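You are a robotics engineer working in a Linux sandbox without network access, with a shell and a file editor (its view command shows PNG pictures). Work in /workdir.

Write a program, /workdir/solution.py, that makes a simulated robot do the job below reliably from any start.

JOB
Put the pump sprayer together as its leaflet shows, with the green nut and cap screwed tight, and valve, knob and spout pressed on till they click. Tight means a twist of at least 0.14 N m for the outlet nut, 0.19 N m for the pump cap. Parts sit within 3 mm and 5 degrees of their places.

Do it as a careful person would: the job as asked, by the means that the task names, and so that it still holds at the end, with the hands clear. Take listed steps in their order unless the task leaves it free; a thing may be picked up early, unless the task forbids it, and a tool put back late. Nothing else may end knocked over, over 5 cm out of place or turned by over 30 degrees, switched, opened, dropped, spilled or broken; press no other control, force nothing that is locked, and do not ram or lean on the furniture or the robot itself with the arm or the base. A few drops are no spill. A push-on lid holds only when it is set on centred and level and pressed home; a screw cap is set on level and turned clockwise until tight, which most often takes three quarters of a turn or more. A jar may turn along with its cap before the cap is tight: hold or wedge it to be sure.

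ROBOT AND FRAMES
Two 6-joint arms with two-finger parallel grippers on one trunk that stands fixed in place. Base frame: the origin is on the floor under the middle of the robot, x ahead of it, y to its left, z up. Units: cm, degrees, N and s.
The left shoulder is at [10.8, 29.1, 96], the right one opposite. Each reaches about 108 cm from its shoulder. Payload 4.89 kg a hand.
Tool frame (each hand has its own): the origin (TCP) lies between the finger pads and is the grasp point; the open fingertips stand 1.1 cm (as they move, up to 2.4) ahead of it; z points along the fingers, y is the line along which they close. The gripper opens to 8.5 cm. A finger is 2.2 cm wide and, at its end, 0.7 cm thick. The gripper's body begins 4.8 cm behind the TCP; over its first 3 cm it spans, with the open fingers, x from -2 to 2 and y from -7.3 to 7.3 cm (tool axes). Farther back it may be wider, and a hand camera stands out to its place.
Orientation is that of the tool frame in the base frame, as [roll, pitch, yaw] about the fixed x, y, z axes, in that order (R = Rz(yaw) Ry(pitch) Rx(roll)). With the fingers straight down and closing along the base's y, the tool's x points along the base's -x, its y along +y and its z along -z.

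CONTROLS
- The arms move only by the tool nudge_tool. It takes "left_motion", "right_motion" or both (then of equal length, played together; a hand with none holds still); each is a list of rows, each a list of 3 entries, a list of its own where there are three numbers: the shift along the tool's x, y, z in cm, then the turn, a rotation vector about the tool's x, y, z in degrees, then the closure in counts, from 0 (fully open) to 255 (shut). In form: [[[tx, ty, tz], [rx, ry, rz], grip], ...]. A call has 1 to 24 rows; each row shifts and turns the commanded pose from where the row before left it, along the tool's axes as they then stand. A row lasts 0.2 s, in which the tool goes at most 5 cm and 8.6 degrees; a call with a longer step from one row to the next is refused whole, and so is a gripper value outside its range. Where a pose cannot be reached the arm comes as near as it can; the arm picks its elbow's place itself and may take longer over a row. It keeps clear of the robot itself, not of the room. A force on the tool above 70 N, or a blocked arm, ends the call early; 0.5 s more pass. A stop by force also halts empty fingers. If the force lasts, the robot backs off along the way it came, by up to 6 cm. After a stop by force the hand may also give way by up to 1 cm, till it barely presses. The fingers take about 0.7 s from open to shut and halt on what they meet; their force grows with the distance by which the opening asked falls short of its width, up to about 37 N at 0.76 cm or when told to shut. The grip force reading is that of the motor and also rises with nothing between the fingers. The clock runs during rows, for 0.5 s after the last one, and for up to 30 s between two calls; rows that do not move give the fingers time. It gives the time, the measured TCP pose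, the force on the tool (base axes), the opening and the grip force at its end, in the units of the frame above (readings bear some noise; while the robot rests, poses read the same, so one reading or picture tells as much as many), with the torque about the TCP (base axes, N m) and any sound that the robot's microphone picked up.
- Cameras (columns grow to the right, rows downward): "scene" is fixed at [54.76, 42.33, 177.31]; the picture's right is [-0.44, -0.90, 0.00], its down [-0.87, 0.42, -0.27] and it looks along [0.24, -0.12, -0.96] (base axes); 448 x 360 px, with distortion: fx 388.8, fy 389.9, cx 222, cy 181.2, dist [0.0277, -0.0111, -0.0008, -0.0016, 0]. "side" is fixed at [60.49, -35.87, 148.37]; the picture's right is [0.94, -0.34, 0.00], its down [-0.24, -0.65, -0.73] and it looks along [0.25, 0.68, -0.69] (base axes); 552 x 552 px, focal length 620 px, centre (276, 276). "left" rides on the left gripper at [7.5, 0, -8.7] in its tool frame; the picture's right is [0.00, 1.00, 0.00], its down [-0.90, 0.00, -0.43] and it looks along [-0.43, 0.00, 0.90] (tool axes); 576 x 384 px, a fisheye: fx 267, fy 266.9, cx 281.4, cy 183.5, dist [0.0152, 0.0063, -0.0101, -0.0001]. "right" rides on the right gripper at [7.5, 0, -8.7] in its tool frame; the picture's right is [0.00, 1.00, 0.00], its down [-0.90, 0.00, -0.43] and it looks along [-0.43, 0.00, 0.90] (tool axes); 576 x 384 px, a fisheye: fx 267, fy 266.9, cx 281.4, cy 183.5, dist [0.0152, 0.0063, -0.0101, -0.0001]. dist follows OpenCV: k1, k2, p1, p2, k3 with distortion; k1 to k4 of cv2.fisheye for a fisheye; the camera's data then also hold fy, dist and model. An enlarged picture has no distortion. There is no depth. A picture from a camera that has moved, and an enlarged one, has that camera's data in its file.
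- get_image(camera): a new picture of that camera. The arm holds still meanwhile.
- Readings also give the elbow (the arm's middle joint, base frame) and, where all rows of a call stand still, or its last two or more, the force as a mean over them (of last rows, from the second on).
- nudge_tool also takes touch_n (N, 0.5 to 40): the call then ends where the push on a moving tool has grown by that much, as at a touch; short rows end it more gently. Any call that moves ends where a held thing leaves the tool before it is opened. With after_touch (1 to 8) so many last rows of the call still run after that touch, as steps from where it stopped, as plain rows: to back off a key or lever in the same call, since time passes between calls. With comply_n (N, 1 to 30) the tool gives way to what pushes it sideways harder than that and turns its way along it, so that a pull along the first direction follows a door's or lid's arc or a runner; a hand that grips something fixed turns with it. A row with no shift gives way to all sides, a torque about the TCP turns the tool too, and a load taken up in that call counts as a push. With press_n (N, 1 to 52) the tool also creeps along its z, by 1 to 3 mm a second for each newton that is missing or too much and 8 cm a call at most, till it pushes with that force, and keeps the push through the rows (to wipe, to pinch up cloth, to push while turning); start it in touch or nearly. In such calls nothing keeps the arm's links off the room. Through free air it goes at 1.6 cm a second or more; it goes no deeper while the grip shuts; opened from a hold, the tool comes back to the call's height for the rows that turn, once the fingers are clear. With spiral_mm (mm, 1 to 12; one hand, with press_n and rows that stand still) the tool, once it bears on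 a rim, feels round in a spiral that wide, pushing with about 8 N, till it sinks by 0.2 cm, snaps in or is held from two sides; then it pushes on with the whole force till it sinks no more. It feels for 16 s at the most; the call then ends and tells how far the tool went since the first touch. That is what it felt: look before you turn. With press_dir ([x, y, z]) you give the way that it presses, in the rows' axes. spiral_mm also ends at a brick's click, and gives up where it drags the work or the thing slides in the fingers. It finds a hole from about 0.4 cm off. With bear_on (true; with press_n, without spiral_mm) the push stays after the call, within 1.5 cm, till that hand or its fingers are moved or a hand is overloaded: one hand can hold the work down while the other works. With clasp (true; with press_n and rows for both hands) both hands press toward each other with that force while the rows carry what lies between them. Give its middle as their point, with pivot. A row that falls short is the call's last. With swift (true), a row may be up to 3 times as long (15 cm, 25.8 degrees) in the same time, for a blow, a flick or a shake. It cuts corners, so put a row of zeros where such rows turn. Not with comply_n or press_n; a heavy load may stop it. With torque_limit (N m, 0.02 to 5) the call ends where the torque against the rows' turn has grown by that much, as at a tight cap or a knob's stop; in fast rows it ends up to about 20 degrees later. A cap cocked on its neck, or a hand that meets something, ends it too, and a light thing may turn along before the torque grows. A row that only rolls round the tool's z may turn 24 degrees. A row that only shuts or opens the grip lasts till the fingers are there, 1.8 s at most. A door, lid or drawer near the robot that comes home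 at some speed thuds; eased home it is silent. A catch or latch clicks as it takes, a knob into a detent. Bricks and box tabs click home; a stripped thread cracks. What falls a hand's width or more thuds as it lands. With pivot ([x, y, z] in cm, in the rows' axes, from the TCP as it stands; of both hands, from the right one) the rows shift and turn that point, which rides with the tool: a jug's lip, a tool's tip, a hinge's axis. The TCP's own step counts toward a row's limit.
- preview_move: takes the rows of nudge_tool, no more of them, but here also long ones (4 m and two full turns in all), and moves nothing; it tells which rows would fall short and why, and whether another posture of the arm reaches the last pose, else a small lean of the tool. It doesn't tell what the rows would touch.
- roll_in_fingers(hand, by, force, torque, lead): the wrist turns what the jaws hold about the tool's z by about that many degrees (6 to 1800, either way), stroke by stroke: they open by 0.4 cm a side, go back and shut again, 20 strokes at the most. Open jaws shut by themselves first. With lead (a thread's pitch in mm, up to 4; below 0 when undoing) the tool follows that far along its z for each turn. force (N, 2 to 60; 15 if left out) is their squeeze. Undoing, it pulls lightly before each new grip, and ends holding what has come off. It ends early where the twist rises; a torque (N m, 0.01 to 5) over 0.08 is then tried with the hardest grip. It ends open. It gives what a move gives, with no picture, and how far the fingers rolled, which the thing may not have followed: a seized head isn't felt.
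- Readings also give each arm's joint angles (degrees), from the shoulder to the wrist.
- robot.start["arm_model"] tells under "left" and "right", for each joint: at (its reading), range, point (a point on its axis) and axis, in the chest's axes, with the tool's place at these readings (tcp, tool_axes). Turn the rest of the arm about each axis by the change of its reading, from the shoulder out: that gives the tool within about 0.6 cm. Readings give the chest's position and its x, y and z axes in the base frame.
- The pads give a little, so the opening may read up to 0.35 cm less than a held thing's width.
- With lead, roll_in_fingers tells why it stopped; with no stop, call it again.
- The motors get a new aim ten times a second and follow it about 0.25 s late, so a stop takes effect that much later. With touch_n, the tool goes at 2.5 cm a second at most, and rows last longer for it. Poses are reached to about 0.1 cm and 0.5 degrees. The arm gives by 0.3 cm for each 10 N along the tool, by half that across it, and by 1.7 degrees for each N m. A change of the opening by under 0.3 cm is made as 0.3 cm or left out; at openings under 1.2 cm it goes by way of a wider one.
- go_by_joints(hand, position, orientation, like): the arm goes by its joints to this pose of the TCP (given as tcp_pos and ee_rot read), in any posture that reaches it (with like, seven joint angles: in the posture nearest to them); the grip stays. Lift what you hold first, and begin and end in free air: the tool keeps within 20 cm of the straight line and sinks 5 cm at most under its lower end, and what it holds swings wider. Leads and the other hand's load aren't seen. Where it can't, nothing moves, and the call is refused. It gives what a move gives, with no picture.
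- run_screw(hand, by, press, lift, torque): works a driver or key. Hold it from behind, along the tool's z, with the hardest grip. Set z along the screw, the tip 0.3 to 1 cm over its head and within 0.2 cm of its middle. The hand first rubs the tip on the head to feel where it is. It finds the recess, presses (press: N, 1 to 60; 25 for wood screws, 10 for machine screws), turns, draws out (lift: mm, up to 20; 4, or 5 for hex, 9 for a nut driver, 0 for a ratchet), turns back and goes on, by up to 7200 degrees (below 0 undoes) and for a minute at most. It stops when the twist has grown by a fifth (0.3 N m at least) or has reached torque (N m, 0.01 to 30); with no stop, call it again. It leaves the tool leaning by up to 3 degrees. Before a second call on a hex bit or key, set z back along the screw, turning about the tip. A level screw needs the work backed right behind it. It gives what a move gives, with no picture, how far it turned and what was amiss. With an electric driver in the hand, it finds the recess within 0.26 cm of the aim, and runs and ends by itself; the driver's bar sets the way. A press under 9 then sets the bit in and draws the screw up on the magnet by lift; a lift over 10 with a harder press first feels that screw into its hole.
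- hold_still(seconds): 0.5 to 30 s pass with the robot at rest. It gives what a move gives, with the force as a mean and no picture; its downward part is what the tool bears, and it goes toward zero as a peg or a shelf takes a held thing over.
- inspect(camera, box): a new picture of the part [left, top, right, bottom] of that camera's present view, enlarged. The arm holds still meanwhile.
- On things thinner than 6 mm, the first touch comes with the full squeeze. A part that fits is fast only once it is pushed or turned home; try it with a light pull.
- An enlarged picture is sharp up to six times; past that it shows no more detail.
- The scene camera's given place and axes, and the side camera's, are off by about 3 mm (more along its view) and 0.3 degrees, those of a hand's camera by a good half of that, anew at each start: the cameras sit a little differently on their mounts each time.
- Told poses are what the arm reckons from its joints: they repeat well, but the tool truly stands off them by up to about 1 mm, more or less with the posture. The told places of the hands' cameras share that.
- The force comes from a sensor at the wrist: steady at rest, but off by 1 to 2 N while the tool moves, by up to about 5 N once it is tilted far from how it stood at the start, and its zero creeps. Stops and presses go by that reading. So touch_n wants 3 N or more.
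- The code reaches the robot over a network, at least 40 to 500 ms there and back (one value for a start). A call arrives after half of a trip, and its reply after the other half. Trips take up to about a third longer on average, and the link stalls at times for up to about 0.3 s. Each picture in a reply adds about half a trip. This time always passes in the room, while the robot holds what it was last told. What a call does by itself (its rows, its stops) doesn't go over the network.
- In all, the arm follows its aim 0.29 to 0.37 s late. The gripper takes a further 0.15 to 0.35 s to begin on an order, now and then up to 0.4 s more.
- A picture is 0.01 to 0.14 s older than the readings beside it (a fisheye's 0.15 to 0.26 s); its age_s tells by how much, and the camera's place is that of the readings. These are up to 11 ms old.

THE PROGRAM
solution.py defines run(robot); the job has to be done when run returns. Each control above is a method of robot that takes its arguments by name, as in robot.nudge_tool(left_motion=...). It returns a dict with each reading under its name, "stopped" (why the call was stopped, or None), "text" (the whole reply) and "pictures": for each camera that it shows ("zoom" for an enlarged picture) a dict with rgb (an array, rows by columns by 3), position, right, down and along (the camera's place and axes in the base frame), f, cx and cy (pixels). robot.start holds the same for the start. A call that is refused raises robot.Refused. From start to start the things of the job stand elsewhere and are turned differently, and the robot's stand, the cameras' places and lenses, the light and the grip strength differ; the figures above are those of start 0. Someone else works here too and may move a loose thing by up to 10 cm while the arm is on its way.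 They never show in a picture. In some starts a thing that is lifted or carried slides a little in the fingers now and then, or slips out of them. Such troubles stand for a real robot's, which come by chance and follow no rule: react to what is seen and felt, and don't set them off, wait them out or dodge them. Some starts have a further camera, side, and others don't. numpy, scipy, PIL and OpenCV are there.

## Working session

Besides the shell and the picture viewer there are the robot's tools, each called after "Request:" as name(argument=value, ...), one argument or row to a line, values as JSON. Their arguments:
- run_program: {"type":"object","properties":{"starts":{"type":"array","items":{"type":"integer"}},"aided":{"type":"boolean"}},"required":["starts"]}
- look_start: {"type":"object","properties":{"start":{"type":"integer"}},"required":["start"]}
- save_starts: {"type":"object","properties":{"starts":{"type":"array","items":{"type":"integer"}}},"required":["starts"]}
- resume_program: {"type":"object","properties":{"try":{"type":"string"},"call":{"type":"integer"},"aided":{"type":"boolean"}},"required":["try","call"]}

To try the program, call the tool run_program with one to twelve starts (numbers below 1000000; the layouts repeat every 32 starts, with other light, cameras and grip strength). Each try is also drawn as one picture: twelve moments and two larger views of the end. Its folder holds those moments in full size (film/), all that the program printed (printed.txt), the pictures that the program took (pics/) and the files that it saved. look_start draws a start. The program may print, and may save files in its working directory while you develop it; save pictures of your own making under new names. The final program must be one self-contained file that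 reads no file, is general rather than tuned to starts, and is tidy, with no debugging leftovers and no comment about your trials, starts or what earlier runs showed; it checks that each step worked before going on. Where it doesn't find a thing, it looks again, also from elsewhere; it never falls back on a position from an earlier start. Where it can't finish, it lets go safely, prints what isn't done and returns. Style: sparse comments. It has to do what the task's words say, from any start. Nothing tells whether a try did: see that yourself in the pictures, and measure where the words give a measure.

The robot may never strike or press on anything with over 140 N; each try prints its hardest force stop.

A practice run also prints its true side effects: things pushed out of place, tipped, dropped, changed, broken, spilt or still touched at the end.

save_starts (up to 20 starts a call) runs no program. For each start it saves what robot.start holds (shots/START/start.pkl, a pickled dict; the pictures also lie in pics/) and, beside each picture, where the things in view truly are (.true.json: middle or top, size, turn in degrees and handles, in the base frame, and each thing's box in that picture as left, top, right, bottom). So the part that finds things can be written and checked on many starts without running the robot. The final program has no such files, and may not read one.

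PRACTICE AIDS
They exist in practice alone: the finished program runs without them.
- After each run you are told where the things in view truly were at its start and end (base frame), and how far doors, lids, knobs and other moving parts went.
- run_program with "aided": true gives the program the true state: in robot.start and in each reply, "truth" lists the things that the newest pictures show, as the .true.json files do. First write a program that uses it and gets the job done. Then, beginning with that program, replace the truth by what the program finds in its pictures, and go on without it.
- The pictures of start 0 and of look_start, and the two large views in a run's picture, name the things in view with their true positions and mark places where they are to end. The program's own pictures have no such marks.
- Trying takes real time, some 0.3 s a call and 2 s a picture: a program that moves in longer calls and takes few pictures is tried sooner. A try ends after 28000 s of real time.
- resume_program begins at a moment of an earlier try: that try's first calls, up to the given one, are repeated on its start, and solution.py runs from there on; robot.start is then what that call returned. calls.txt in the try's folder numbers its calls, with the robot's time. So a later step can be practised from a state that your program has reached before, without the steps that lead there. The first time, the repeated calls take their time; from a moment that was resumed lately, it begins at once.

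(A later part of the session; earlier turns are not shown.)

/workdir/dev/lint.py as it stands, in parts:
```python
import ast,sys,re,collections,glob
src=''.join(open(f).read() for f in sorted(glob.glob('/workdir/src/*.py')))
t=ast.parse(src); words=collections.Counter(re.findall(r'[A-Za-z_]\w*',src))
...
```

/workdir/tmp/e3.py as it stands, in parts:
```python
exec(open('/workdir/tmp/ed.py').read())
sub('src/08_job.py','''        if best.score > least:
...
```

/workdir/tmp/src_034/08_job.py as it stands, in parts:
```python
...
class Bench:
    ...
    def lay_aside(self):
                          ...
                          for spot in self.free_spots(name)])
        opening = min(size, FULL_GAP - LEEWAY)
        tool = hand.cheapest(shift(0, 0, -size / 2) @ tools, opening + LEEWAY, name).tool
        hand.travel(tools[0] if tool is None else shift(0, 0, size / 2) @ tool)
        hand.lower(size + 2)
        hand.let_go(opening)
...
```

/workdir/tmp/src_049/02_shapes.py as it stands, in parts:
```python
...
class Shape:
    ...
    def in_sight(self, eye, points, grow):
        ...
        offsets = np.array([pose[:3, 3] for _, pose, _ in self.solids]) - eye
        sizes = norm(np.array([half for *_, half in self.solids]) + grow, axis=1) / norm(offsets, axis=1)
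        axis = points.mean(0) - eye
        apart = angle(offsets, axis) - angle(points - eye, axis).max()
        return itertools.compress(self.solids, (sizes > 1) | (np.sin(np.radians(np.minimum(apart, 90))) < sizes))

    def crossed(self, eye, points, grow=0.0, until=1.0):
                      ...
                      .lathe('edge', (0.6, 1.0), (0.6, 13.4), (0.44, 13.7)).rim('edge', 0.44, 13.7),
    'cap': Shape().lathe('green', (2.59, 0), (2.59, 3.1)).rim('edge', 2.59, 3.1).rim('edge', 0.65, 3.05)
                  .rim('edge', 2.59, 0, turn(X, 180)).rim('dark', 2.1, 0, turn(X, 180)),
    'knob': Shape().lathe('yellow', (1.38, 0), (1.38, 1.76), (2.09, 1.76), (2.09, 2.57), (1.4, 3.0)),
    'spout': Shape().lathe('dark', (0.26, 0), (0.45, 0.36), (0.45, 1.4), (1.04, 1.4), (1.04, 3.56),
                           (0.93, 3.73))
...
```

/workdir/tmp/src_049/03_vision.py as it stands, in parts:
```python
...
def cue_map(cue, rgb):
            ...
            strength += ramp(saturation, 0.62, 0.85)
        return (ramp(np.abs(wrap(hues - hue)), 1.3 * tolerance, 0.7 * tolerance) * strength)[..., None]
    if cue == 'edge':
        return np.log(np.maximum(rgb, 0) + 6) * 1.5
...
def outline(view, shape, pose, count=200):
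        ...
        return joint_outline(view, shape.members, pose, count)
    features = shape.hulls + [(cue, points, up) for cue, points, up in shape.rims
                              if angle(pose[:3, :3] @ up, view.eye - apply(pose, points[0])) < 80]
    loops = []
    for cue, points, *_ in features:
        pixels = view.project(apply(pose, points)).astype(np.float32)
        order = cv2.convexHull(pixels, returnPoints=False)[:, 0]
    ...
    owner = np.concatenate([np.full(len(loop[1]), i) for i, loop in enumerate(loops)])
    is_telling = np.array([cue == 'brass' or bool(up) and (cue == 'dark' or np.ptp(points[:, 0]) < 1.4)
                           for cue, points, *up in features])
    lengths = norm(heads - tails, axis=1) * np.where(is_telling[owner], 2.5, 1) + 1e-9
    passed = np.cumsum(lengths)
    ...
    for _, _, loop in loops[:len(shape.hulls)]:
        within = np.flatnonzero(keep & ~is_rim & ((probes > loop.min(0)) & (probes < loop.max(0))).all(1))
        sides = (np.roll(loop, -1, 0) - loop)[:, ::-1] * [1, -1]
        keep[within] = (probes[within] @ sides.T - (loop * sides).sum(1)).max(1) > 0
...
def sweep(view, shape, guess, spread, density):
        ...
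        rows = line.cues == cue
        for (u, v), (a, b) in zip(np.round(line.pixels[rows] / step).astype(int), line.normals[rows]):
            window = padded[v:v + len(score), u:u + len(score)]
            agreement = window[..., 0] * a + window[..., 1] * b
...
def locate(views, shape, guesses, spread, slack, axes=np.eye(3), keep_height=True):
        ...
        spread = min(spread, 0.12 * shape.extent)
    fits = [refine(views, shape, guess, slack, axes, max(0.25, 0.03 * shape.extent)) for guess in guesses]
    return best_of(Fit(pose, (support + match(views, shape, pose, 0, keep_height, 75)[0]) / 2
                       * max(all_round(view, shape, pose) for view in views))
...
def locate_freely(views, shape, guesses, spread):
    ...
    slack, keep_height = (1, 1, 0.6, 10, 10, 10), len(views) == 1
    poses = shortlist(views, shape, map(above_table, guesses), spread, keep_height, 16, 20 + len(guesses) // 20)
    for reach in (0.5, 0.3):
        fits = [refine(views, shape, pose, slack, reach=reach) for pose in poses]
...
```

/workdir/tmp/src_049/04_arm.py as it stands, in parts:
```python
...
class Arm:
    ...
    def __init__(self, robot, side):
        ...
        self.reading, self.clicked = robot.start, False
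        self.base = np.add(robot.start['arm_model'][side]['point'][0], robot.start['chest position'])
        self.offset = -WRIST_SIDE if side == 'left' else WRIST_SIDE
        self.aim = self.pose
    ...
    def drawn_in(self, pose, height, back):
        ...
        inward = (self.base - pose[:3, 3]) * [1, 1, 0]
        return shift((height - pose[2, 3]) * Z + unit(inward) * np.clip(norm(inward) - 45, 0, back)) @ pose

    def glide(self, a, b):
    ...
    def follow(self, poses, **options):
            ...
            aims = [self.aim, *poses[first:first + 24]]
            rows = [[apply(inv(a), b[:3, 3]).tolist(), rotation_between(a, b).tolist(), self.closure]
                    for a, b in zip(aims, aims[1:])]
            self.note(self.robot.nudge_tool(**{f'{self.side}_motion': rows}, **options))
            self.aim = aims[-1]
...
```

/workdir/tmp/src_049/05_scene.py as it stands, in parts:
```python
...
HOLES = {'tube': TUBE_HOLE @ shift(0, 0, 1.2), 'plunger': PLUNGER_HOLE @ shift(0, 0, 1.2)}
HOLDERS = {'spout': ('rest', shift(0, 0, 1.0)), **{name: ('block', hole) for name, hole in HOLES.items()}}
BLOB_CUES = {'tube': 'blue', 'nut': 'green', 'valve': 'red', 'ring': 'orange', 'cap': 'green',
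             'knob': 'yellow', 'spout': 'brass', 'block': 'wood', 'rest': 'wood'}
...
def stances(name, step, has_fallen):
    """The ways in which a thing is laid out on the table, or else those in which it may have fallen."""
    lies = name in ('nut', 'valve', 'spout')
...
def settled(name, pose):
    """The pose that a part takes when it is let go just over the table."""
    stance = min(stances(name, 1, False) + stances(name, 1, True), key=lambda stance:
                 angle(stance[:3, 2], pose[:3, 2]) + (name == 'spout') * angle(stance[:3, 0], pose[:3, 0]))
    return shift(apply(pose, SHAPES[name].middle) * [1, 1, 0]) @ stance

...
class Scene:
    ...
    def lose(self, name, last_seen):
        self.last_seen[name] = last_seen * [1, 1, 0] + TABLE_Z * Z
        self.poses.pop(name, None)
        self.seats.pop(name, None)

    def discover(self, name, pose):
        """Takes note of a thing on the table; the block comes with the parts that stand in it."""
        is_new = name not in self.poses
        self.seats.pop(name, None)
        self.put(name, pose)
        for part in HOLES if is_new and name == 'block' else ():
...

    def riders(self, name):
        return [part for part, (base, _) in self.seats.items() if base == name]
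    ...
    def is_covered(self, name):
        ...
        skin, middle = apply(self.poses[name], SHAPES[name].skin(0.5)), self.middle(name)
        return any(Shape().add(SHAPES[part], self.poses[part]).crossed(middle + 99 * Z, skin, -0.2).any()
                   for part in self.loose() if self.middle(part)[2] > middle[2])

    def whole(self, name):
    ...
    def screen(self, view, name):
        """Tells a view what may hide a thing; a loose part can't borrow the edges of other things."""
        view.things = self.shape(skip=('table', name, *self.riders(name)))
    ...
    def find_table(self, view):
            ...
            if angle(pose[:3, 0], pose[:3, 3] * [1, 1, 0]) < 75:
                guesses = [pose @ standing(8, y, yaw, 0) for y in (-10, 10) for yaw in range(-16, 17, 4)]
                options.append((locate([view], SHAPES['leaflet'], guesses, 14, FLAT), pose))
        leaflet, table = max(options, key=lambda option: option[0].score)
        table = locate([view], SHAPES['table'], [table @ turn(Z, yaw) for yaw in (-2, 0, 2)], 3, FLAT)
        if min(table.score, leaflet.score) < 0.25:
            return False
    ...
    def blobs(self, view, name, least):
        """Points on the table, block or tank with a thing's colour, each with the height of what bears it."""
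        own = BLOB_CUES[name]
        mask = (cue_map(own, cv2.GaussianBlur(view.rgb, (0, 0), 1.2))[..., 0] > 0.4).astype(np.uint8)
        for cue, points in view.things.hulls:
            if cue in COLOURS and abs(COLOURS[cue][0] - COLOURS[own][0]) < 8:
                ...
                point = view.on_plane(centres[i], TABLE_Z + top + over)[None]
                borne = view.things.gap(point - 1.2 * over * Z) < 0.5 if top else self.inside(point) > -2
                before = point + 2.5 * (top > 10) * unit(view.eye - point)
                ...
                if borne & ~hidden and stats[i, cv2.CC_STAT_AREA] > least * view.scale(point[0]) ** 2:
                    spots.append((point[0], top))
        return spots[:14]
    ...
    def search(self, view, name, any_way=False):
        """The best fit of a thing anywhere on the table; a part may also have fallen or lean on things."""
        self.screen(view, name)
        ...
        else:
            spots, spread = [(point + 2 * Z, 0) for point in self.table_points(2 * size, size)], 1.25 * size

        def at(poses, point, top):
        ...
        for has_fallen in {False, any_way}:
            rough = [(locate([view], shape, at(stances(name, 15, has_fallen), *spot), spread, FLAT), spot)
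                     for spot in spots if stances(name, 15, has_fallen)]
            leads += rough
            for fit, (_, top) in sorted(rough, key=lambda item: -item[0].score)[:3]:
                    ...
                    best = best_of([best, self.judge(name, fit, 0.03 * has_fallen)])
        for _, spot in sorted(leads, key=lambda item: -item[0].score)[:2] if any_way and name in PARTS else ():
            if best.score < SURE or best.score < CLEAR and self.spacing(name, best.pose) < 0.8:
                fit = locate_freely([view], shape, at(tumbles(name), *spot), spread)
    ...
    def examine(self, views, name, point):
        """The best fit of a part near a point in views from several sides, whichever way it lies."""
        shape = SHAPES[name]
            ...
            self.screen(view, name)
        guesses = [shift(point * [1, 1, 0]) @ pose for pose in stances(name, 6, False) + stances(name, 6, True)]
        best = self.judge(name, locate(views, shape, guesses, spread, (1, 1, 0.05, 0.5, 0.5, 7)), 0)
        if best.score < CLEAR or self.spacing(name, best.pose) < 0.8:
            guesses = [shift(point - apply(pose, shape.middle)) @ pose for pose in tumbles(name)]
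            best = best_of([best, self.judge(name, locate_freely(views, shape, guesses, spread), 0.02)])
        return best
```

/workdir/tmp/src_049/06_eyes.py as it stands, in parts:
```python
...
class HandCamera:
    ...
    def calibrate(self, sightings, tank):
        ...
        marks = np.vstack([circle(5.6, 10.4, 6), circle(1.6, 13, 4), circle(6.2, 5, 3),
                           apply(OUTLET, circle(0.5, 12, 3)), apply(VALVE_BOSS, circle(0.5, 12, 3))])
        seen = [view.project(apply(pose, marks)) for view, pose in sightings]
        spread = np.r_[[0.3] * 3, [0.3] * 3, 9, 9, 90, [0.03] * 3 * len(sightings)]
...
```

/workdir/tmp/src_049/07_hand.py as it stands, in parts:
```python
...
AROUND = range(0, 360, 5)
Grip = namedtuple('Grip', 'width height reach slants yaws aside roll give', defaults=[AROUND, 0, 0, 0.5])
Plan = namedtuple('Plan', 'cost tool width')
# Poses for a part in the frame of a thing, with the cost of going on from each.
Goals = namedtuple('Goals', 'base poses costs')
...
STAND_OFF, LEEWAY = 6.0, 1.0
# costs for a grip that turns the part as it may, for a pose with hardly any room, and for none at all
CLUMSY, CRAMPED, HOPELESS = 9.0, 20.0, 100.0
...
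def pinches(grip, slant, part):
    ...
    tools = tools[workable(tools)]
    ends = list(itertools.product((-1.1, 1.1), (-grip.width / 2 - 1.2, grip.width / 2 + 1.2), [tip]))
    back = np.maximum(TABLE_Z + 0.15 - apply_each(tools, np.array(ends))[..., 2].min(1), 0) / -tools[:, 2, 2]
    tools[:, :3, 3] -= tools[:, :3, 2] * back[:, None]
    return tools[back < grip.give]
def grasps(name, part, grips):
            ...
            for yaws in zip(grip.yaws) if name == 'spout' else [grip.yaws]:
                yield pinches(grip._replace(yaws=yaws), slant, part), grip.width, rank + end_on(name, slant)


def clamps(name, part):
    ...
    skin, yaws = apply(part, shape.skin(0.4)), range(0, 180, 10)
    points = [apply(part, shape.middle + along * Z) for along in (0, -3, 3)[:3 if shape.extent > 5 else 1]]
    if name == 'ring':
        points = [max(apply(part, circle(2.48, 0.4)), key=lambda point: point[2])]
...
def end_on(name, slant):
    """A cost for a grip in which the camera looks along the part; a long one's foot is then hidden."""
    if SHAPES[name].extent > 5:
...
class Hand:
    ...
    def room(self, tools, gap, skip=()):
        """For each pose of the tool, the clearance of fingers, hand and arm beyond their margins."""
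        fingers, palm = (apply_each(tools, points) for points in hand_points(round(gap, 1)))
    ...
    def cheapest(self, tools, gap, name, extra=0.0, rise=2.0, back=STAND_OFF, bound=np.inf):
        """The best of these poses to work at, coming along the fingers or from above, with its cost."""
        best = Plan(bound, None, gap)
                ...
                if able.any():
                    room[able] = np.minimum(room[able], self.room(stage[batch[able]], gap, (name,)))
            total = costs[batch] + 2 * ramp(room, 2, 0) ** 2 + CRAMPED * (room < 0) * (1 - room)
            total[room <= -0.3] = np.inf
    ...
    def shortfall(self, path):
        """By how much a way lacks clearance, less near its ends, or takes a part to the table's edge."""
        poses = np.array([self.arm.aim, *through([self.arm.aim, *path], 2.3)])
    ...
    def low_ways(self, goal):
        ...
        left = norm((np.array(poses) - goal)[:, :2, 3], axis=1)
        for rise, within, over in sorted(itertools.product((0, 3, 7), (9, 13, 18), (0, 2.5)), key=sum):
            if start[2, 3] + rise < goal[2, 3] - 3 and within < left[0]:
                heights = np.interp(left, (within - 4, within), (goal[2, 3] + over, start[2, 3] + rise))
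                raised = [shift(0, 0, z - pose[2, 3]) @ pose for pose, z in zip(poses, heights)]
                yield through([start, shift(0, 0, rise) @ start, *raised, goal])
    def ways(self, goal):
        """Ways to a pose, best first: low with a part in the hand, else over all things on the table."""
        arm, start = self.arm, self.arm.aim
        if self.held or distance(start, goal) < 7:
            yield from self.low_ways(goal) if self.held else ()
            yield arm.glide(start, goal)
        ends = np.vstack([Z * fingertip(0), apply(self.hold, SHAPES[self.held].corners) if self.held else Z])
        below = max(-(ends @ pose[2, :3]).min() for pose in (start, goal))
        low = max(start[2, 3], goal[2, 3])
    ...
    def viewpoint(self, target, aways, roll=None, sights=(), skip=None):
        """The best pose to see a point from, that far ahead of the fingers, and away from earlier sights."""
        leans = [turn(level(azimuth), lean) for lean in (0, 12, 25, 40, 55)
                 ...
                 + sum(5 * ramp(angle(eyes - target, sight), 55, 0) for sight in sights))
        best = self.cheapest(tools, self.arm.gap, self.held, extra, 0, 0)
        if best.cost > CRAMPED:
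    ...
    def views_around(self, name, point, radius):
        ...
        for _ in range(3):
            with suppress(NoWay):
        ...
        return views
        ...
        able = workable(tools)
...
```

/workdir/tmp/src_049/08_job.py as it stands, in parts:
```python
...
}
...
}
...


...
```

```bash
cd /workdir && cat > tmp/e4.py <<'EOF'
exec(open('/workdir/tmp/ed.py').read())
import glob
F={os_[13:15]:os_[9:] for os_ in glob.glob('/workdir/src/*.py')}
def s(k,a,b): sub(F[k],a,b)
s('02',"""        sizes = norm(np.array([half for *_, half in self.solids]) + grow, axis=1) / norm(offsets, axis=1)
""","""        halves = np.array([half for *_, half in self.solids])
        sizes = norm(halves + grow, axis=1) / norm(offsets, axis=1)
""")
s('02',"""        return itertools.compress(self.solids, (sizes > 1) | (np.sin(np.radians(np.minimum(apart, 90))) < sizes))
""","""        is_near = (sizes > 1) | (np.sin(np.radians(np.minimum(apart, 90))) < sizes)
        return itertools.compress(self.solids, is_near)
""")
s('02',"""(2.59, 3.1)).rim('edge', 2.59, 3.1).rim('edge', 0.65, 3.05)
""","""(2.59, 3.1))
                  .rim('edge', 2.59, 3.1).rim('edge', 0.65, 3.05)
""")
s('02',"(2.09, 1.76), (2.09, 2.57), (1.4, 3.0)),","(2.09, 1.76), (2.09, 2.57),\n                          (1.4, 3.0)),")
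s('03',"""        return (ramp(np.abs(wrap(hues - hue)), 1.3 * tolerance, 0.7 * tolerance) * strength)[..., None]
""","""        likeness = ramp(np.abs(wrap(hues - hue)), 1.3 * tolerance, 0.7 * tolerance)
        return (likeness * strength)[..., None]
""")
s('03',"""    is_telling = np.array([cue == 'brass' or bool(up) and (cue == 'dark' or np.ptp(points[:, 0]) < 1.4)
                           for cue, points, *up in features])
""","""    is_telling = np.array([cue == 'brass' for cue, _ in shape.hulls]
                          + [cue == 'dark' or np.ptp(points[:, 0]) < 1.4 for cue, points in rims])
""")
s('03',"""    features = shape.hulls + [(cue, points, up) for cue, points, up in shape.rims
                              if angle(pose[:3, :3] @ up, view.eye - apply(pose, points[0])) < 80]
    loops = []
    for cue, points, *_ in features:
""","""    rims = [(cue, points) for cue, points, up in shape.rims
            if angle(pose[:3, :3] @ up, view.eye - apply(pose, points[0])) < 80]
    loops = []
    for cue, points in shape.hulls + rims:
""")
s('03',"""        within = np.flatnonzero(keep & ~is_rim & ((probes > loop.min(0)) & (probes < loop.max(0))).all(1))
""","""        in_box = ((probes > loop.min(0)) & (probes < loop.max(0))).all(1)
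        within = np.flatnonzero(keep & ~is_rim & in_box)
""")
s('03',"""        for (u, v), (a, b) in zip(np.round(line.pixels[rows] / step).astype(int), line.normals[rows]):
""","""        cells = np.round(line.pixels[rows] / step).astype(int)
        for (u, v), (a, b) in zip(cells, line.normals[rows]):
""")
s('03',"""    fits = [refine(views, shape, guess, slack, axes, max(0.25, 0.03 * shape.extent)) for guess in guesses]
""","""    reach = max(0.25, 0.03 * shape.extent)
    fits = [refine(views, shape, guess, slack, axes, reach) for guess in guesses]
""")
s('03',"""    poses = shortlist(views, shape, map(above_table, guesses), spread, keep_height, 16, 20 + len(guesses) // 20)
""","""    poses = [above_table(guess) for guess in guesses]
    poses = shortlist(views, shape, poses, spread, keep_height, 16, 20 + len(poses) // 20)
""")
s('04',"""        self.base = np.add(robot.start['arm_model'][side]['point'][0], robot.start['chest position'])
""","""        shoulder = robot.start['arm_model'][side]['point'][0]
        self.base = np.add(shoulder, robot.start['chest position'])
""")
s('04',"""        return shift((height - pose[2, 3]) * Z + unit(inward) * np.clip(norm(inward) - 45, 0, back)) @ pose
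""","""        inward = unit(inward) * np.clip(norm(inward) - 45, 0, back)
        return shift(inward + (height - pose[2, 3]) * Z) @ pose
""")
s('04',"""            rows = [[apply(inv(a), b[:3, 3]).tolist(), rotation_between(a, b).tolist(), self.closure]
                    for a, b in zip(aims, aims[1:])]
""","""            rows = [[apply(inv(a), b[:3, 3]).tolist(), rotation_between(a, b).tolist(),
                     self.closure] for a, b in zip(aims, aims[1:])]
""")
s('05',"""HOLDERS = {'spout': ('rest', shift(0, 0, 1.0)), **{name: ('block', hole) for name, hole in HOLES.items()}}
""","""HOLDERS = {'tube': ('block', HOLES['tube']), 'plunger': ('block', HOLES['plunger']),
           'spout': ('rest', shift(0, 0, 1.0))}
""")
s('05','"""The ways in which a thing is laid out on the table, or else those in which it may have fallen."""','"""The ways in which a thing is laid out on the table, or else may have fallen on it."""')
between(F['05'],"    stance = min(stances(name, 1, False)","    return shift(apply(pose, SHAPES[name].middle) * [1, 1, 0]) @ stance","""    def tilt(stance):
        roll = angle(stance[:3, 0], pose[:3, 0]) if name == 'spout' else 0
        return angle(stance[:3, 2], pose[:3, 2]) + roll

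    stance = min(stances(name, 1, False) + stances(name, 1, True), key=tilt)
""")
s('05',"""        return any(Shape().add(SHAPES[part], self.poses[part]).crossed(middle + 99 * Z, skin, -0.2).any()
                   for part in self.loose() if self.middle(part)[2] > middle[2])
""","""        higher = [part for part in self.loose() if self.middle(part)[2] > middle[2]]
        return self.shape(skip=set(self.poses) - set(higher)).crossed(middle + 99 * Z, skin, -0.2).any()
""".replace("        return self.shape(skip=set(self.poses) - set(higher)).crossed(middle + 99 * Z, skin, -0.2).any()","        cover = self.shape(skip=set(self.poses) - set(higher))\n        return cover.crossed(middle + 99 * Z, skin, -0.2).any()"))
s('05','"""Tells a view what may hide a thing; a loose part can\'t borrow the edges of other things."""','"""Tells a view what may hide a thing; a loose part can\'t borrow other things\' edges."""')
s('05',"""                guesses = [pose @ standing(8, y, yaw, 0) for y in (-10, 10) for yaw in range(-16, 17, 4)]
""","""                guesses = [pose @ standing(8, y, yaw, 0)
                           for y in (-10, 10) for yaw in range(-16, 17, 4)]
""")
s('05',"""        table = locate([view], SHAPES['table'], [table @ turn(Z, yaw) for yaw in (-2, 0, 2)], 3, FLAT)
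""","""        guesses = [table @ turn(Z, yaw) for yaw in (-2, 0, 2)]
        table = locate([view], SHAPES['table'], guesses, 3, FLAT)
""")
s('05','"""Points on the table, block or tank with a thing\'s colour, each with the height of what bears it."""','"""Points with a thing\'s colour, each with the height of what bears it."""')
s('05',"""        mask = (cue_map(own, cv2.GaussianBlur(view.rgb, (0, 0), 1.2))[..., 0] > 0.4).astype(np.uint8)
""","""        mask = np.uint8(cue_map(own, cv2.GaussianBlur(view.rgb, (0, 0), 1.2))[..., 0] > 0.4)
""")
between(F['05'],"                borne = view.things.gap(","                    spots.append((point[0], top))","""                borne = self.inside(point) > -2
                if top:
                    borne = view.things.gap(point - 1.2 * over * Z) < 0.5
                before = point + 2.5 * (top > 10) * unit(view.eye - point)
                hidden = (view.things.crossed(view.eye, before, -0.4)
                          | view.robot.crossed(view.eye, point))
                area = stats[i, cv2.CC_STAT_AREA] / view.scale(point[0]) ** 2
                if borne & ~hidden and area > least:
""")
s('05','"""The best fit of a thing anywhere on the table; a part may also have fallen or lean on things."""','"""The best fit of a thing anywhere on the table; a part may also have fallen or lean."""')
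s('05',"""            spots, spread = [(point + 2 * Z, 0) for point in self.table_points(2 * size, size)], 1.25 * size
""","""            spots = [(point + 2 * Z, 0) for point in self.table_points(2 * size, size)]
            spread = 1.25 * size
""")
s('05',"""            rough = [(locate([view], shape, at(stances(name, 15, has_fallen), *spot), spread, FLAT), spot)
                     for spot in spots if stances(name, 15, has_fallen)]
""","""            poses = stances(name, 15, has_fallen)
            rough = [(locate([view], shape, at(poses, *spot), spread, FLAT), spot)
                     for spot in spots if poses]
""")
s('05',"""        for _, spot in sorted(leads, key=lambda item: -item[0].score)[:2] if any_way and name in PARTS else ():
""","""        if not any_way or name not in PARTS:
            return best
        for _, spot in sorted(leads, key=lambda item: -item[0].score)[:2]:
""")
s('05','"""The best fit of a part near a point in views from several sides, whichever way it lies."""','"""The best fit of a part near a point in views from several sides, however it lies."""')
s('05',"""        guesses = [shift(point * [1, 1, 0]) @ pose for pose in stances(name, 6, False) + stances(name, 6, True)]
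        best = self.judge(name, locate(views, shape, guesses, spread, (1, 1, 0.05, 0.5, 0.5, 7)), 0)
""","""        guesses = shift(point * [1, 1, 0]) @ [*stances(name, 6, False), *stances(name, 6, True)]
        best = self.judge(name, locate(views, shape, guesses, spread, (1, 1, 0.05, 0.5, 0.5, 7)), 0)
""")
s('05',"""            best = best_of([best, self.judge(name, locate_freely(views, shape, guesses, spread), 0.02)])
""","""            fit = locate_freely(views, shape, guesses, spread)
            best = best_of([best, self.judge(name, fit, 0.02)])
""")
s('06',"""                           apply(OUTLET, circle(0.5, 12, 3)), apply(VALVE_BOSS, circle(0.5, 12, 3))])
""","""                           *(apply(boss, circle(0.5, 12, 3)) for boss in (OUTLET, VALVE_BOSS))])
""")
s('07',"""Grip = namedtuple('Grip', 'width height reach slants yaws aside roll give', defaults=[AROUND, 0, 0, 0.5])
""","""Grip = namedtuple('Grip', 'width height reach slants yaws aside roll give',
                  defaults=[AROUND, 0, 0, 0.5])
""")
s('07',"# costs for a grip that turns the part as it may, for a pose with hardly any room, and for none at all","# costs for a grip that turns the part as it may, for hardly any room, and for none at all")
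s('07',"""    ends = list(itertools.product((-1.1, 1.1), (-grip.width / 2 - 1.2, grip.width / 2 + 1.2), [tip]))
    back = np.maximum(TABLE_Z + 0.15 - apply_each(tools, np.array(ends))[..., 2].min(1), 0) / -tools[:, 2, 2]
""","""    side = grip.width / 2 + 1.2
    ends = apply_each(tools, np.array([(x, y, tip) for x in (-1.1, 1.1) for y in (-side, side)]))
    back = np.maximum(TABLE_Z + 0.15 - ends[..., 2].min(1), 0) / -tools[:, 2, 2]
""")
s('07',"""                yield pinches(grip._replace(yaws=yaws), slant, part), grip.width, rank + end_on(name, slant)
""","""                tools = pinches(grip._replace(yaws=yaws), slant, part)
                yield tools, grip.width, rank + end_on(name, slant)
""")
s('07',"""    points = [apply(part, shape.middle + along * Z) for along in (0, -3, 3)[:3 if shape.extent > 5 else 1]]
""","""    points = apply(part, shape.middle + np.outer((0, -3, 3) if shape.extent > 5 else 0, Z))
""")
s('07','"""A cost for a grip in which the camera looks along the part; a long one\'s foot is then hidden."""','"""A cost for a grip in which the camera looks along the part, which hides its foot."""')
s('07','"""For each pose of the tool, the clearance of fingers, hand and arm beyond their margins."""','"""For each pose of the tool, the clearance of fingers, hand and arm beyond a margin."""')
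s('07','"""The best of these poses to work at, coming along the fingers or from above, with its cost."""','"""The best of these poses to work at, coming along the fingers or from above."""')
s('07',"""                    room[able] = np.minimum(room[able], self.room(stage[batch[able]], gap, (name,)))
""","""                    room[able] = np.minimum(room[able], self.room(stage[batch[able]], gap, (name,)))
""")
s('07','"""By how much a way lacks clearance, less near its ends, or takes a part to the table\'s edge."""','"""How much a way lacks clearance, less near its ends, or nears the edge with a part."""')
s('07',"""        for rise, within, over in sorted(itertools.product((0, 3, 7), (9, 13, 18), (0, 2.5)), key=sum):
            if start[2, 3] + rise < goal[2, 3] - 3 and within < left[0]:
                heights = np.interp(left, (within - 4, within), (goal[2, 3] + over, start[2, 3] + rise))
""","""        low, high = start[2, 3], goal[2, 3]
        profiles = itertools.product((0, 3, 7), (9, 13, 18), (0, 2.5))
        for rise, within, over in sorted(profiles, key=sum):
            if low + rise < high - 3 and within < left[0]:
                heights = np.interp(left, (within - 4, within), (high + over, low + rise))
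""")
s('07','"""Ways to a pose, best first: low with a part in the hand, else over all things on the table."""','"""Ways to a pose, best first: low with a part in the hand, else over all things."""')
s('07',"""        if self.held or distance(start, goal) < 7:
            yield from self.low_ways(goal) if self.held else ()
            yield arm.glide(start, goal)
        ends = np.vstack([Z * fingertip(0), apply(self.hold, SHAPES[self.held].corners) if self.held else Z])
""","""        ends = np.array([Z * fingertip(0)])
        if self.held:
            ends = np.vstack([ends, apply(self.hold, SHAPES[self.held].corners)])
            yield from self.low_ways(goal)
        if self.held or distance(start, goal) < 7:
            yield arm.glide(start, goal)
""")
between(F['07'],'        """The best pose to see a point from,',"        best = self.cheapest(tools, self.arm.gap, self.held, extra, 0, 0)",'''        """The best pose to see a point that far ahead of the fingers, unlike earlier sights."""
        leans = [turn(level(azimuth), lean) for lean in (0, 12, 25, 40, 55)
                 for azimuth in range(0, 360, 30 if lean else 360)]
        tools = [shift(target) @ lean @ turn(Y, 180) @ shift(0, 0, -away)
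                 for lean in leans for away in aways]
        tools = np.array([self.arm.rolled(tool, r) for tool in tools
                          for r in (range(-120, 121, 40) if roll is None else [roll])])
        eyes, things = (tools @ CAMERA)[:, :3, 3], self.scene.shape(skip=('table', self.held, skip))
        hidden = [things.crossed(target + offset, eyes) for offset in (3 * Z, *circle(1.5, 0.5, 3))]
        extra = (angle(tools[:, :3, 2], -Z) / 25 + norm(eyes - target, axis=1) / 20
                 + np.dot((2, 1, 1, 1), hidden)
                 + sum(5 * ramp(angle(eyes - target, sight), 55, 0) for sight in sights))
''')
s('07',"""            with suppress(NoWay):
                self.travel(self.viewpoint(point, (11, 18), None, [view.eye - point for view in views], name))
""","""            sights = [view.eye - point for view in views]
            with suppress(NoWay):
                self.travel(self.viewpoint(point, (11, 18), None, sights, name))
""")
s('07',"""        tools = (self.scene.poses[goals.base] @ goals.poses[:, None] @ yaws @ inv(hold)).reshape(-1, 4, 4)
""","""        poses = self.scene.poses[goals.base] @ goals.poses[:, None] @ yaws
        tools = (poses @ inv(hold)).reshape(-1, 4, 4)
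""")
s('07',"""                cost += self.best_put(name, goals, inv(tool) @ part, width, bound=best.cost - cost).cost
""","""                hold = inv(tool) @ part
                cost += self.best_put(name, goals, hold, width, bound=best.cost - cost).cost
""")
between(F['07'],'        """Measures how the part sits',"            if fit.score - doubt > best.score:",'''        """Measures how the part sits in the fingers, if it can; small slips are likelier."""
        self.check()
        tool, shape, best = self.arm.pose, SHAPES[self.held], NO_FIT
        view.things = Shape()
        pads = (0, 0, fingertip(self.width) - 0.7)
        wobble = 3 if self.held in ('ring', 'spout') else 0.7
        slack = (0.3, 0.1, 0.15, wobble, 8, wobble)
        stages = ((0, -1.5, 1.5, -3, 3), 0.22, 0), (range(-30, 31, 3), 1.8, 0.15)
        for slips, spread, doubt in stages:
            guesses = [tool @ turn(Y, slip, pads) @ self.hold @ turn(Z, yaw)
                       for slip in slips for yaw in yaws]
            fit = locate([view], shape, guesses, spread, slack, tool[:3, :3], keep_height=False)
''')
s('07','"""Goes straight down by that much, or till it touches; gives the height of the part\'s foot."""','"""Goes straight down by that much, or till it touches; gives the foot\'s height."""')
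s('08',"""    'spout': [Grip(2.08, 2.6, 0.9, (0,), (0, 180)), Grip(2.08, 2.6, 0.9, (0,), (15, 165, 195, 345))],
""","""    'spout': [Grip(2.08, 2.6, 0.9, (0,), (0, 180)),
              Grip(2.08, 2.6, 0.9, (0,), (15, 165, 195, 345))],
""")
s('08',"""aside=2.33), Grip(0.8, 1.7, 1.1, (30, 45, 55), aside=2.4)],""","""aside=2.33),
             Grip(0.8, 1.7, 1.1, (30, 45, 55), aside=2.4)],""")
s('08',"""    'spout': [Grip(2.08, 0.67, -0.54, (45,), (90, 270)), Grip(2.08, 1.05, 0.6, (75, 90), (90, 270)),
""","""    'spout': [Grip(2.08, 0.67, -0.54, (45,), (90, 270)), Grip(2.08, 1.05, 0.6, (75, 90), (90, 270)),
""")
between(F['08'],'    def look_around(self, last):','    def sight(self','''    def look_around(self, last):
        """Views from here, over a thing's last place, from above, and of each part of the table."""
        hand = self.hand
        spots = sorted(self.scene.table_points(19, 14), key=lambda spot: norm(spot - last))
        yield hand.camera.view(last + circle(14, 0))
        for spot in (last, None, *spots):
            with suppress(NoWay):
                if spot is None:
                    hand.travel(hand.arm.tuck())
                    yield self.overhead.view()
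                else:
                    hand.travel(hand.viewpoint(spot, [20]))
                    yield hand.camera.view(spot + circle(16, 0))

    def find(self, name):
        """Looks for a thing that isn't where it was, from one place after another."""
        scene, last = self.scene, self.scene.whereabouts(name)
        if name in PARTS and name not in scene.seats:
            scene.lose(name, last)
            holder, seat = HOLDERS.get(name, (None, None))
            if holder in scene.poses and norm(((scene.poses[holder] @ seat)[:3, 3] - last)[:2]) < 5:
                scene.seat(name, holder, seat)
        base, leads, best = scene.base(name), [], NO_FIT
        for view in self.look_around(last):
            if base:
                fit = scene.search(view, base)
                if fit.score > SURE:
                    scene.put(base, fit.pose)
                    if self.sight(name, view):
                        return
            fit = scene.search(view, name, any_way=True)
            best = best_of([best, fit])
            if name in PARTS and fit.score > 0.3:
                lead, fit = apply(fit.pose, SHAPES[name].middle), NO_FIT
                if all(norm(lead - old) > 2 for old in leads):
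                    leads.append(lead)
                    views = self.hand.views_around(name, lead, SHAPES[name].extent + 3)
                    fit = scene.examine(views, name, lead)
            if fit.score > (FAIR if name in PARTS else SURE):
                return scene.discover(name, fit.pose)
        if best.score < SURE:
            raise Lost(f'the {name} is not to be found')
        scene.discover(name, best.pose)

''')
s('05',"""        self.last_seen[name] = last_seen * [1, 1, 0] + TABLE_Z * Z
        self.poses.pop(name, None)
        self.seats.pop(name, None)
""","""        self.last_seen[name] = last_seen
        self.poses.pop(name, None)
        self.seats.pop(name, None)

    def whereabouts(self, name):
        \"\"\"The point of the table over which a thing was last seen, or else the table's middle.\"\"\"
        point = self.middle(name) if name in self.poses else self.last_seen.get(name)
        return (self.middle('table') if point is None else point) * [1, 1, 0] + TABLE_Z * Z
""")
s('05',"""    def riders(self, name):""","""    def base(self, name):
        return self.seats[name][0] if name in self.seats else None

    def riders(self, name):""")
s('08',"is_seated = name in scene.seats and self.sight(scene.seats[name][0], view)","is_seated = name in scene.seats and self.sight(scene.base(name), view)")
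s('08',"""        for yaws, spread, doubt in (((0, -5, 5), 0.15 if is_seated else 1.2, 0), (AROUND, 3.5, 0.05)):
""","""        stages = ((0, -5, 5), 0.15 if is_seated else 1.2, 0), (AROUND, 3.5, 0.05)
        for yaws, spread, doubt in stages:
""")
s('08',"""            grip = (MOUNTING_GRIPS[name][1] if name in HOLES else TURNING_GRIPS[name][0])._replace(slants=(45,))
""","""            grip = MOUNTING_GRIPS[name][1] if name in HOLES else TURNING_GRIPS[name][0]
            grip = grip._replace(slants=(45,))
""")
between(F['08'],'    def choose(self, name, goals):','    def slide_tank(','''    def choose(self, name, goals):
        """The best way to take a part: on to its goals, or else to places where it is regripped."""
        scene, base = self.scene, self.scene.base(name)
        part, rise = scene.poses[name], self.rise(name)

        def option(choices, places, is_exact=True, rise=rise):
            return Choice(self.hand.plan(name, part, choices, places, rise), places, is_exact)

        def total(choice):
            detour = 3 * (choice.places is not goals) + CLUMSY * (choice.places is ANYWHERE)
            return choice.plan.cost + detour

        options = [option(grasps(name, part, MOUNTING_GRIPS[name] if goals else ()), goals)]
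        grips, stops = REST_GRIPS if base == 'rest' else TURNING_GRIPS[name], []
        for lying in [False] * (name not in HOLES) + [True] * (name in LYING):
            if options[-1].plan.cost > CRAMPED:
                stops.append(self.places(name, lying, goals))
                options.append(option(grasps(name, part, grips), stops[-1]))
        if options[-1].plan.cost > CRAMPED and not base:
            options += [option(clamps(name, part), places, False) for places in (*stops, ANYWHERE)]
        plan, places, is_exact = min(options, key=total)
        plan = plan._replace(cost=plan.cost + CRAMPED * scene.is_covered(name))
        return Choice(plan, places, is_exact)

    def make_room(self, name, goals, cost):
        """Moves a later part or the tank, if that beats taking a part at that cost."""
        scene, best, least = self.scene, None, cost
        skin = apply(scene.poses[name], SHAPES[name].skin(1.0))
        gaps = {part: scene.gap(part, skin).min() for part in PARTS[PARTS.index(name) + 1:]
                if goals and part in scene.poses and part not in self.cleared}
        for part in sorted(gaps, key=gaps.get)[:3]:
            pose = scene.poses.pop(part)
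            total = min(self.choose(name, goals).plan.cost, HOPELESS + gaps[part])
            scene.poses[part] = pose
            if total < least and gaps[part] < (16 if total < HOPELESS else 8):
                total += self.choose(part, None).plan.cost
                if total < least:
                    best, least = part, total
        if least > CRAMPED and self.slide_tank(name, goals, least):
            return True
        if best:
            self.set_down(self.pick_up(best))
            self.cleared.append(best)
        return bool(best)

'''.replace("def option(choices, places, is_exact=True, rise=rise):","def option(choices, places, is_exact=True):"))
s('08',"ANYWHERE = ()\n","ANYWHERE = ()\nChoice = namedtuple('Choice', 'plan places is_exact')\n")
between(F['08'],'        """Slides the tank away','        away = heading(','''        """Slides the tank away from a part, if that beats taking the part at that cost."""
        hand, arm, scene, best = self.hand, self.hand.arm, self.scene, None
        tank, gap = scene.poses['tank'], HANDLE_GRIP.width + LEEWAY
        skin = apply(tank, SHAPES['tank'].skin(1.5))
        others = ('table', 'tank', *scene.riders('tank'))
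        tools = np.concatenate([pinches(HANDLE_GRIP, slant, tank @ HANDLE)
                                for slant in HANDLE_GRIP.slants])
        tools = tools[hand.room(tools, gap) > 0]
''')
s('08',"""                end = hand.cheapest(shift(move) @ tools, gap, None, awkward(tools) + hand.arm.strain(tools))
                total = end.cost + length + self.choose(name, goals)[0].cost if end.cost < cost else cost
""","""                extra = awkward(tools) + arm.strain(tools)
                end = hand.cheapest(shift(move) @ tools, gap, None, extra)
                total = end.cost + length
                if total < cost:
                    total += self.choose(name, goals).plan.cost
""")
s('08','"""Lowers the held part past a mouth at that height over its goal, and tries around on a rim."""','"""Lowers the held part past a mouth that far over its goal; on a rim, it tries around."""')
s('08',"""        top = scene.highest([base, *scene.riders(base)]) - apply(scene.poses[base], goals.poses[0][:3, 3])[2]
""","""        bottom = (scene.poses[base] @ goals.poses[0])[2, 3]
        top = scene.highest([base, *scene.riders(base)]) - bottom
""")
s('08',"""        opening, turned = min(size, FULL_GAP - LEEWAY), spins(AROUND[::6]) @ pose_of((0, 0, 0), hand.arm.aim[:3, :3])
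        tools = np.concatenate([shift(spot + (TABLE_Z + size / 2 + 2) * Z) @ turned for spot in self.free_spots(name)])
""","""        opening = min(size, FULL_GAP - LEEWAY)
        turned = spins(AROUND[::6]) @ pose_of((0, 0, TABLE_Z + size / 2 + 2), hand.arm.aim[:3, :3])
        tools = np.concatenate([shift(spot) @ turned for spot in self.free_spots(name)])
""")
s('09',"""        if name in scene.poses or norm((scene.last_seen[name] - scene.poses['tank'][:3, 3])[:2]) > 9:
""","""        if name in scene.poses or norm(scene.whereabouts(name) - scene.poses['tank'][:3, 3]) > 9:
""")
s('09',"""        self.scene.seat(name, 'tank', on_tank(name, place.loose if name in THREADS else place.home))
""","""        self.scene.seat(name, 'tank', on_tank(name, place.loose if name in THREADS else place.home))
""")
s('09',"""            if not hand.see_hold(view, (0, -5, 5, -10, 10, -16, 16)) or not self.sight('tank', view):
                return
            error = rotation_between(scene.poses['spout'], scene.poses['tank'] @ PLACES['spout'].axis)[2]
""","""            is_seen = hand.see_hold(view, (0, -5, 5, -10, 10, -16, 16))
            if not is_seen or not self.sight('tank', view):
                return
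            goal = scene.poses['tank'] @ PLACES['spout'].axis
            error = rotation_between(scene.poses['spout'], goal)[2]
""")
s('09',"""        tools = np.array([hand.arm.rolled(frame(point, -Z, X), roll) for roll in range(-150, 151, 5)])
""","""        upright = frame(point, -Z, X)
        tools = np.array([hand.arm.rolled(upright, roll) for roll in range(-150, 151, 5)])
""")
s('09',"""        strokes = [(j - i - effort[i], i, j) for i, j in itertools.combinations(np.flatnonzero(opened), 2)
                   if shut[i:j].all()]
""","""        strokes = [(j - i - effort[i], i, j)
                   for i, j in itertools.combinations(np.flatnonzero(opened), 2) if shut[i:j].all()]
""")
s('09','"""Makes sure that a part is seen in its place; one that isn\'t, and isn\'t fast, counts as lost."""','"""Makes sure that a part is seen in its place; if not, a loose one counts as lost."""')
s('09',"""                with suppress(NoWay):
                    hand.travel(hand.viewpoint(scene.middle(name) * [1, 1, 0] + (TABLE_Z + 15) * Z, (11, 16), roll))
""","""                with suppress(NoWay):
                    hand.travel(hand.viewpoint(scene.whereabouts(name) + 15 * Z, (11, 16), roll))
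""")
EOF
python3 tmp/e4.py && python3 dev/lint.py 100 v
```

```text
0 long lines of 2241
```

```bash
cd /workdir && python3 tmp/t1.py | head -2 && python3 tmp/b2.py 0 | cut -c1-200 && echo "DROPSEED=4; NDROP=4; DROPS=()" > tmp/dropcfg.py && ./build.sh dev/hooks.py dev/e0.py tmp/dropcfg.py dev/drop.py
```

```text
043_start65/v0256_46_ring 0.67 (array([ 0.75, -0.2 , 12.58]), np.float64(43.73758859497181)) 1.3
043_start65/v0259_47_ring 0.68 (array([ 0.74, -0.2 , 12.6 ]), np.float64(43.98825474868184)) 1.5
0 tan 0.79 0.5/0 | blo 0.72 nt | res 0.81 nt | cap 0.87 0.6/0 | kno 0.89 0.6/0 | rin 0.55 0.5/0 | nut 0.85 0.7/1 | val 0.77 0.5/14 | bar 0.94 0.4/0 | spo 0.71 0.5/0 4s
2424 solution.py
```

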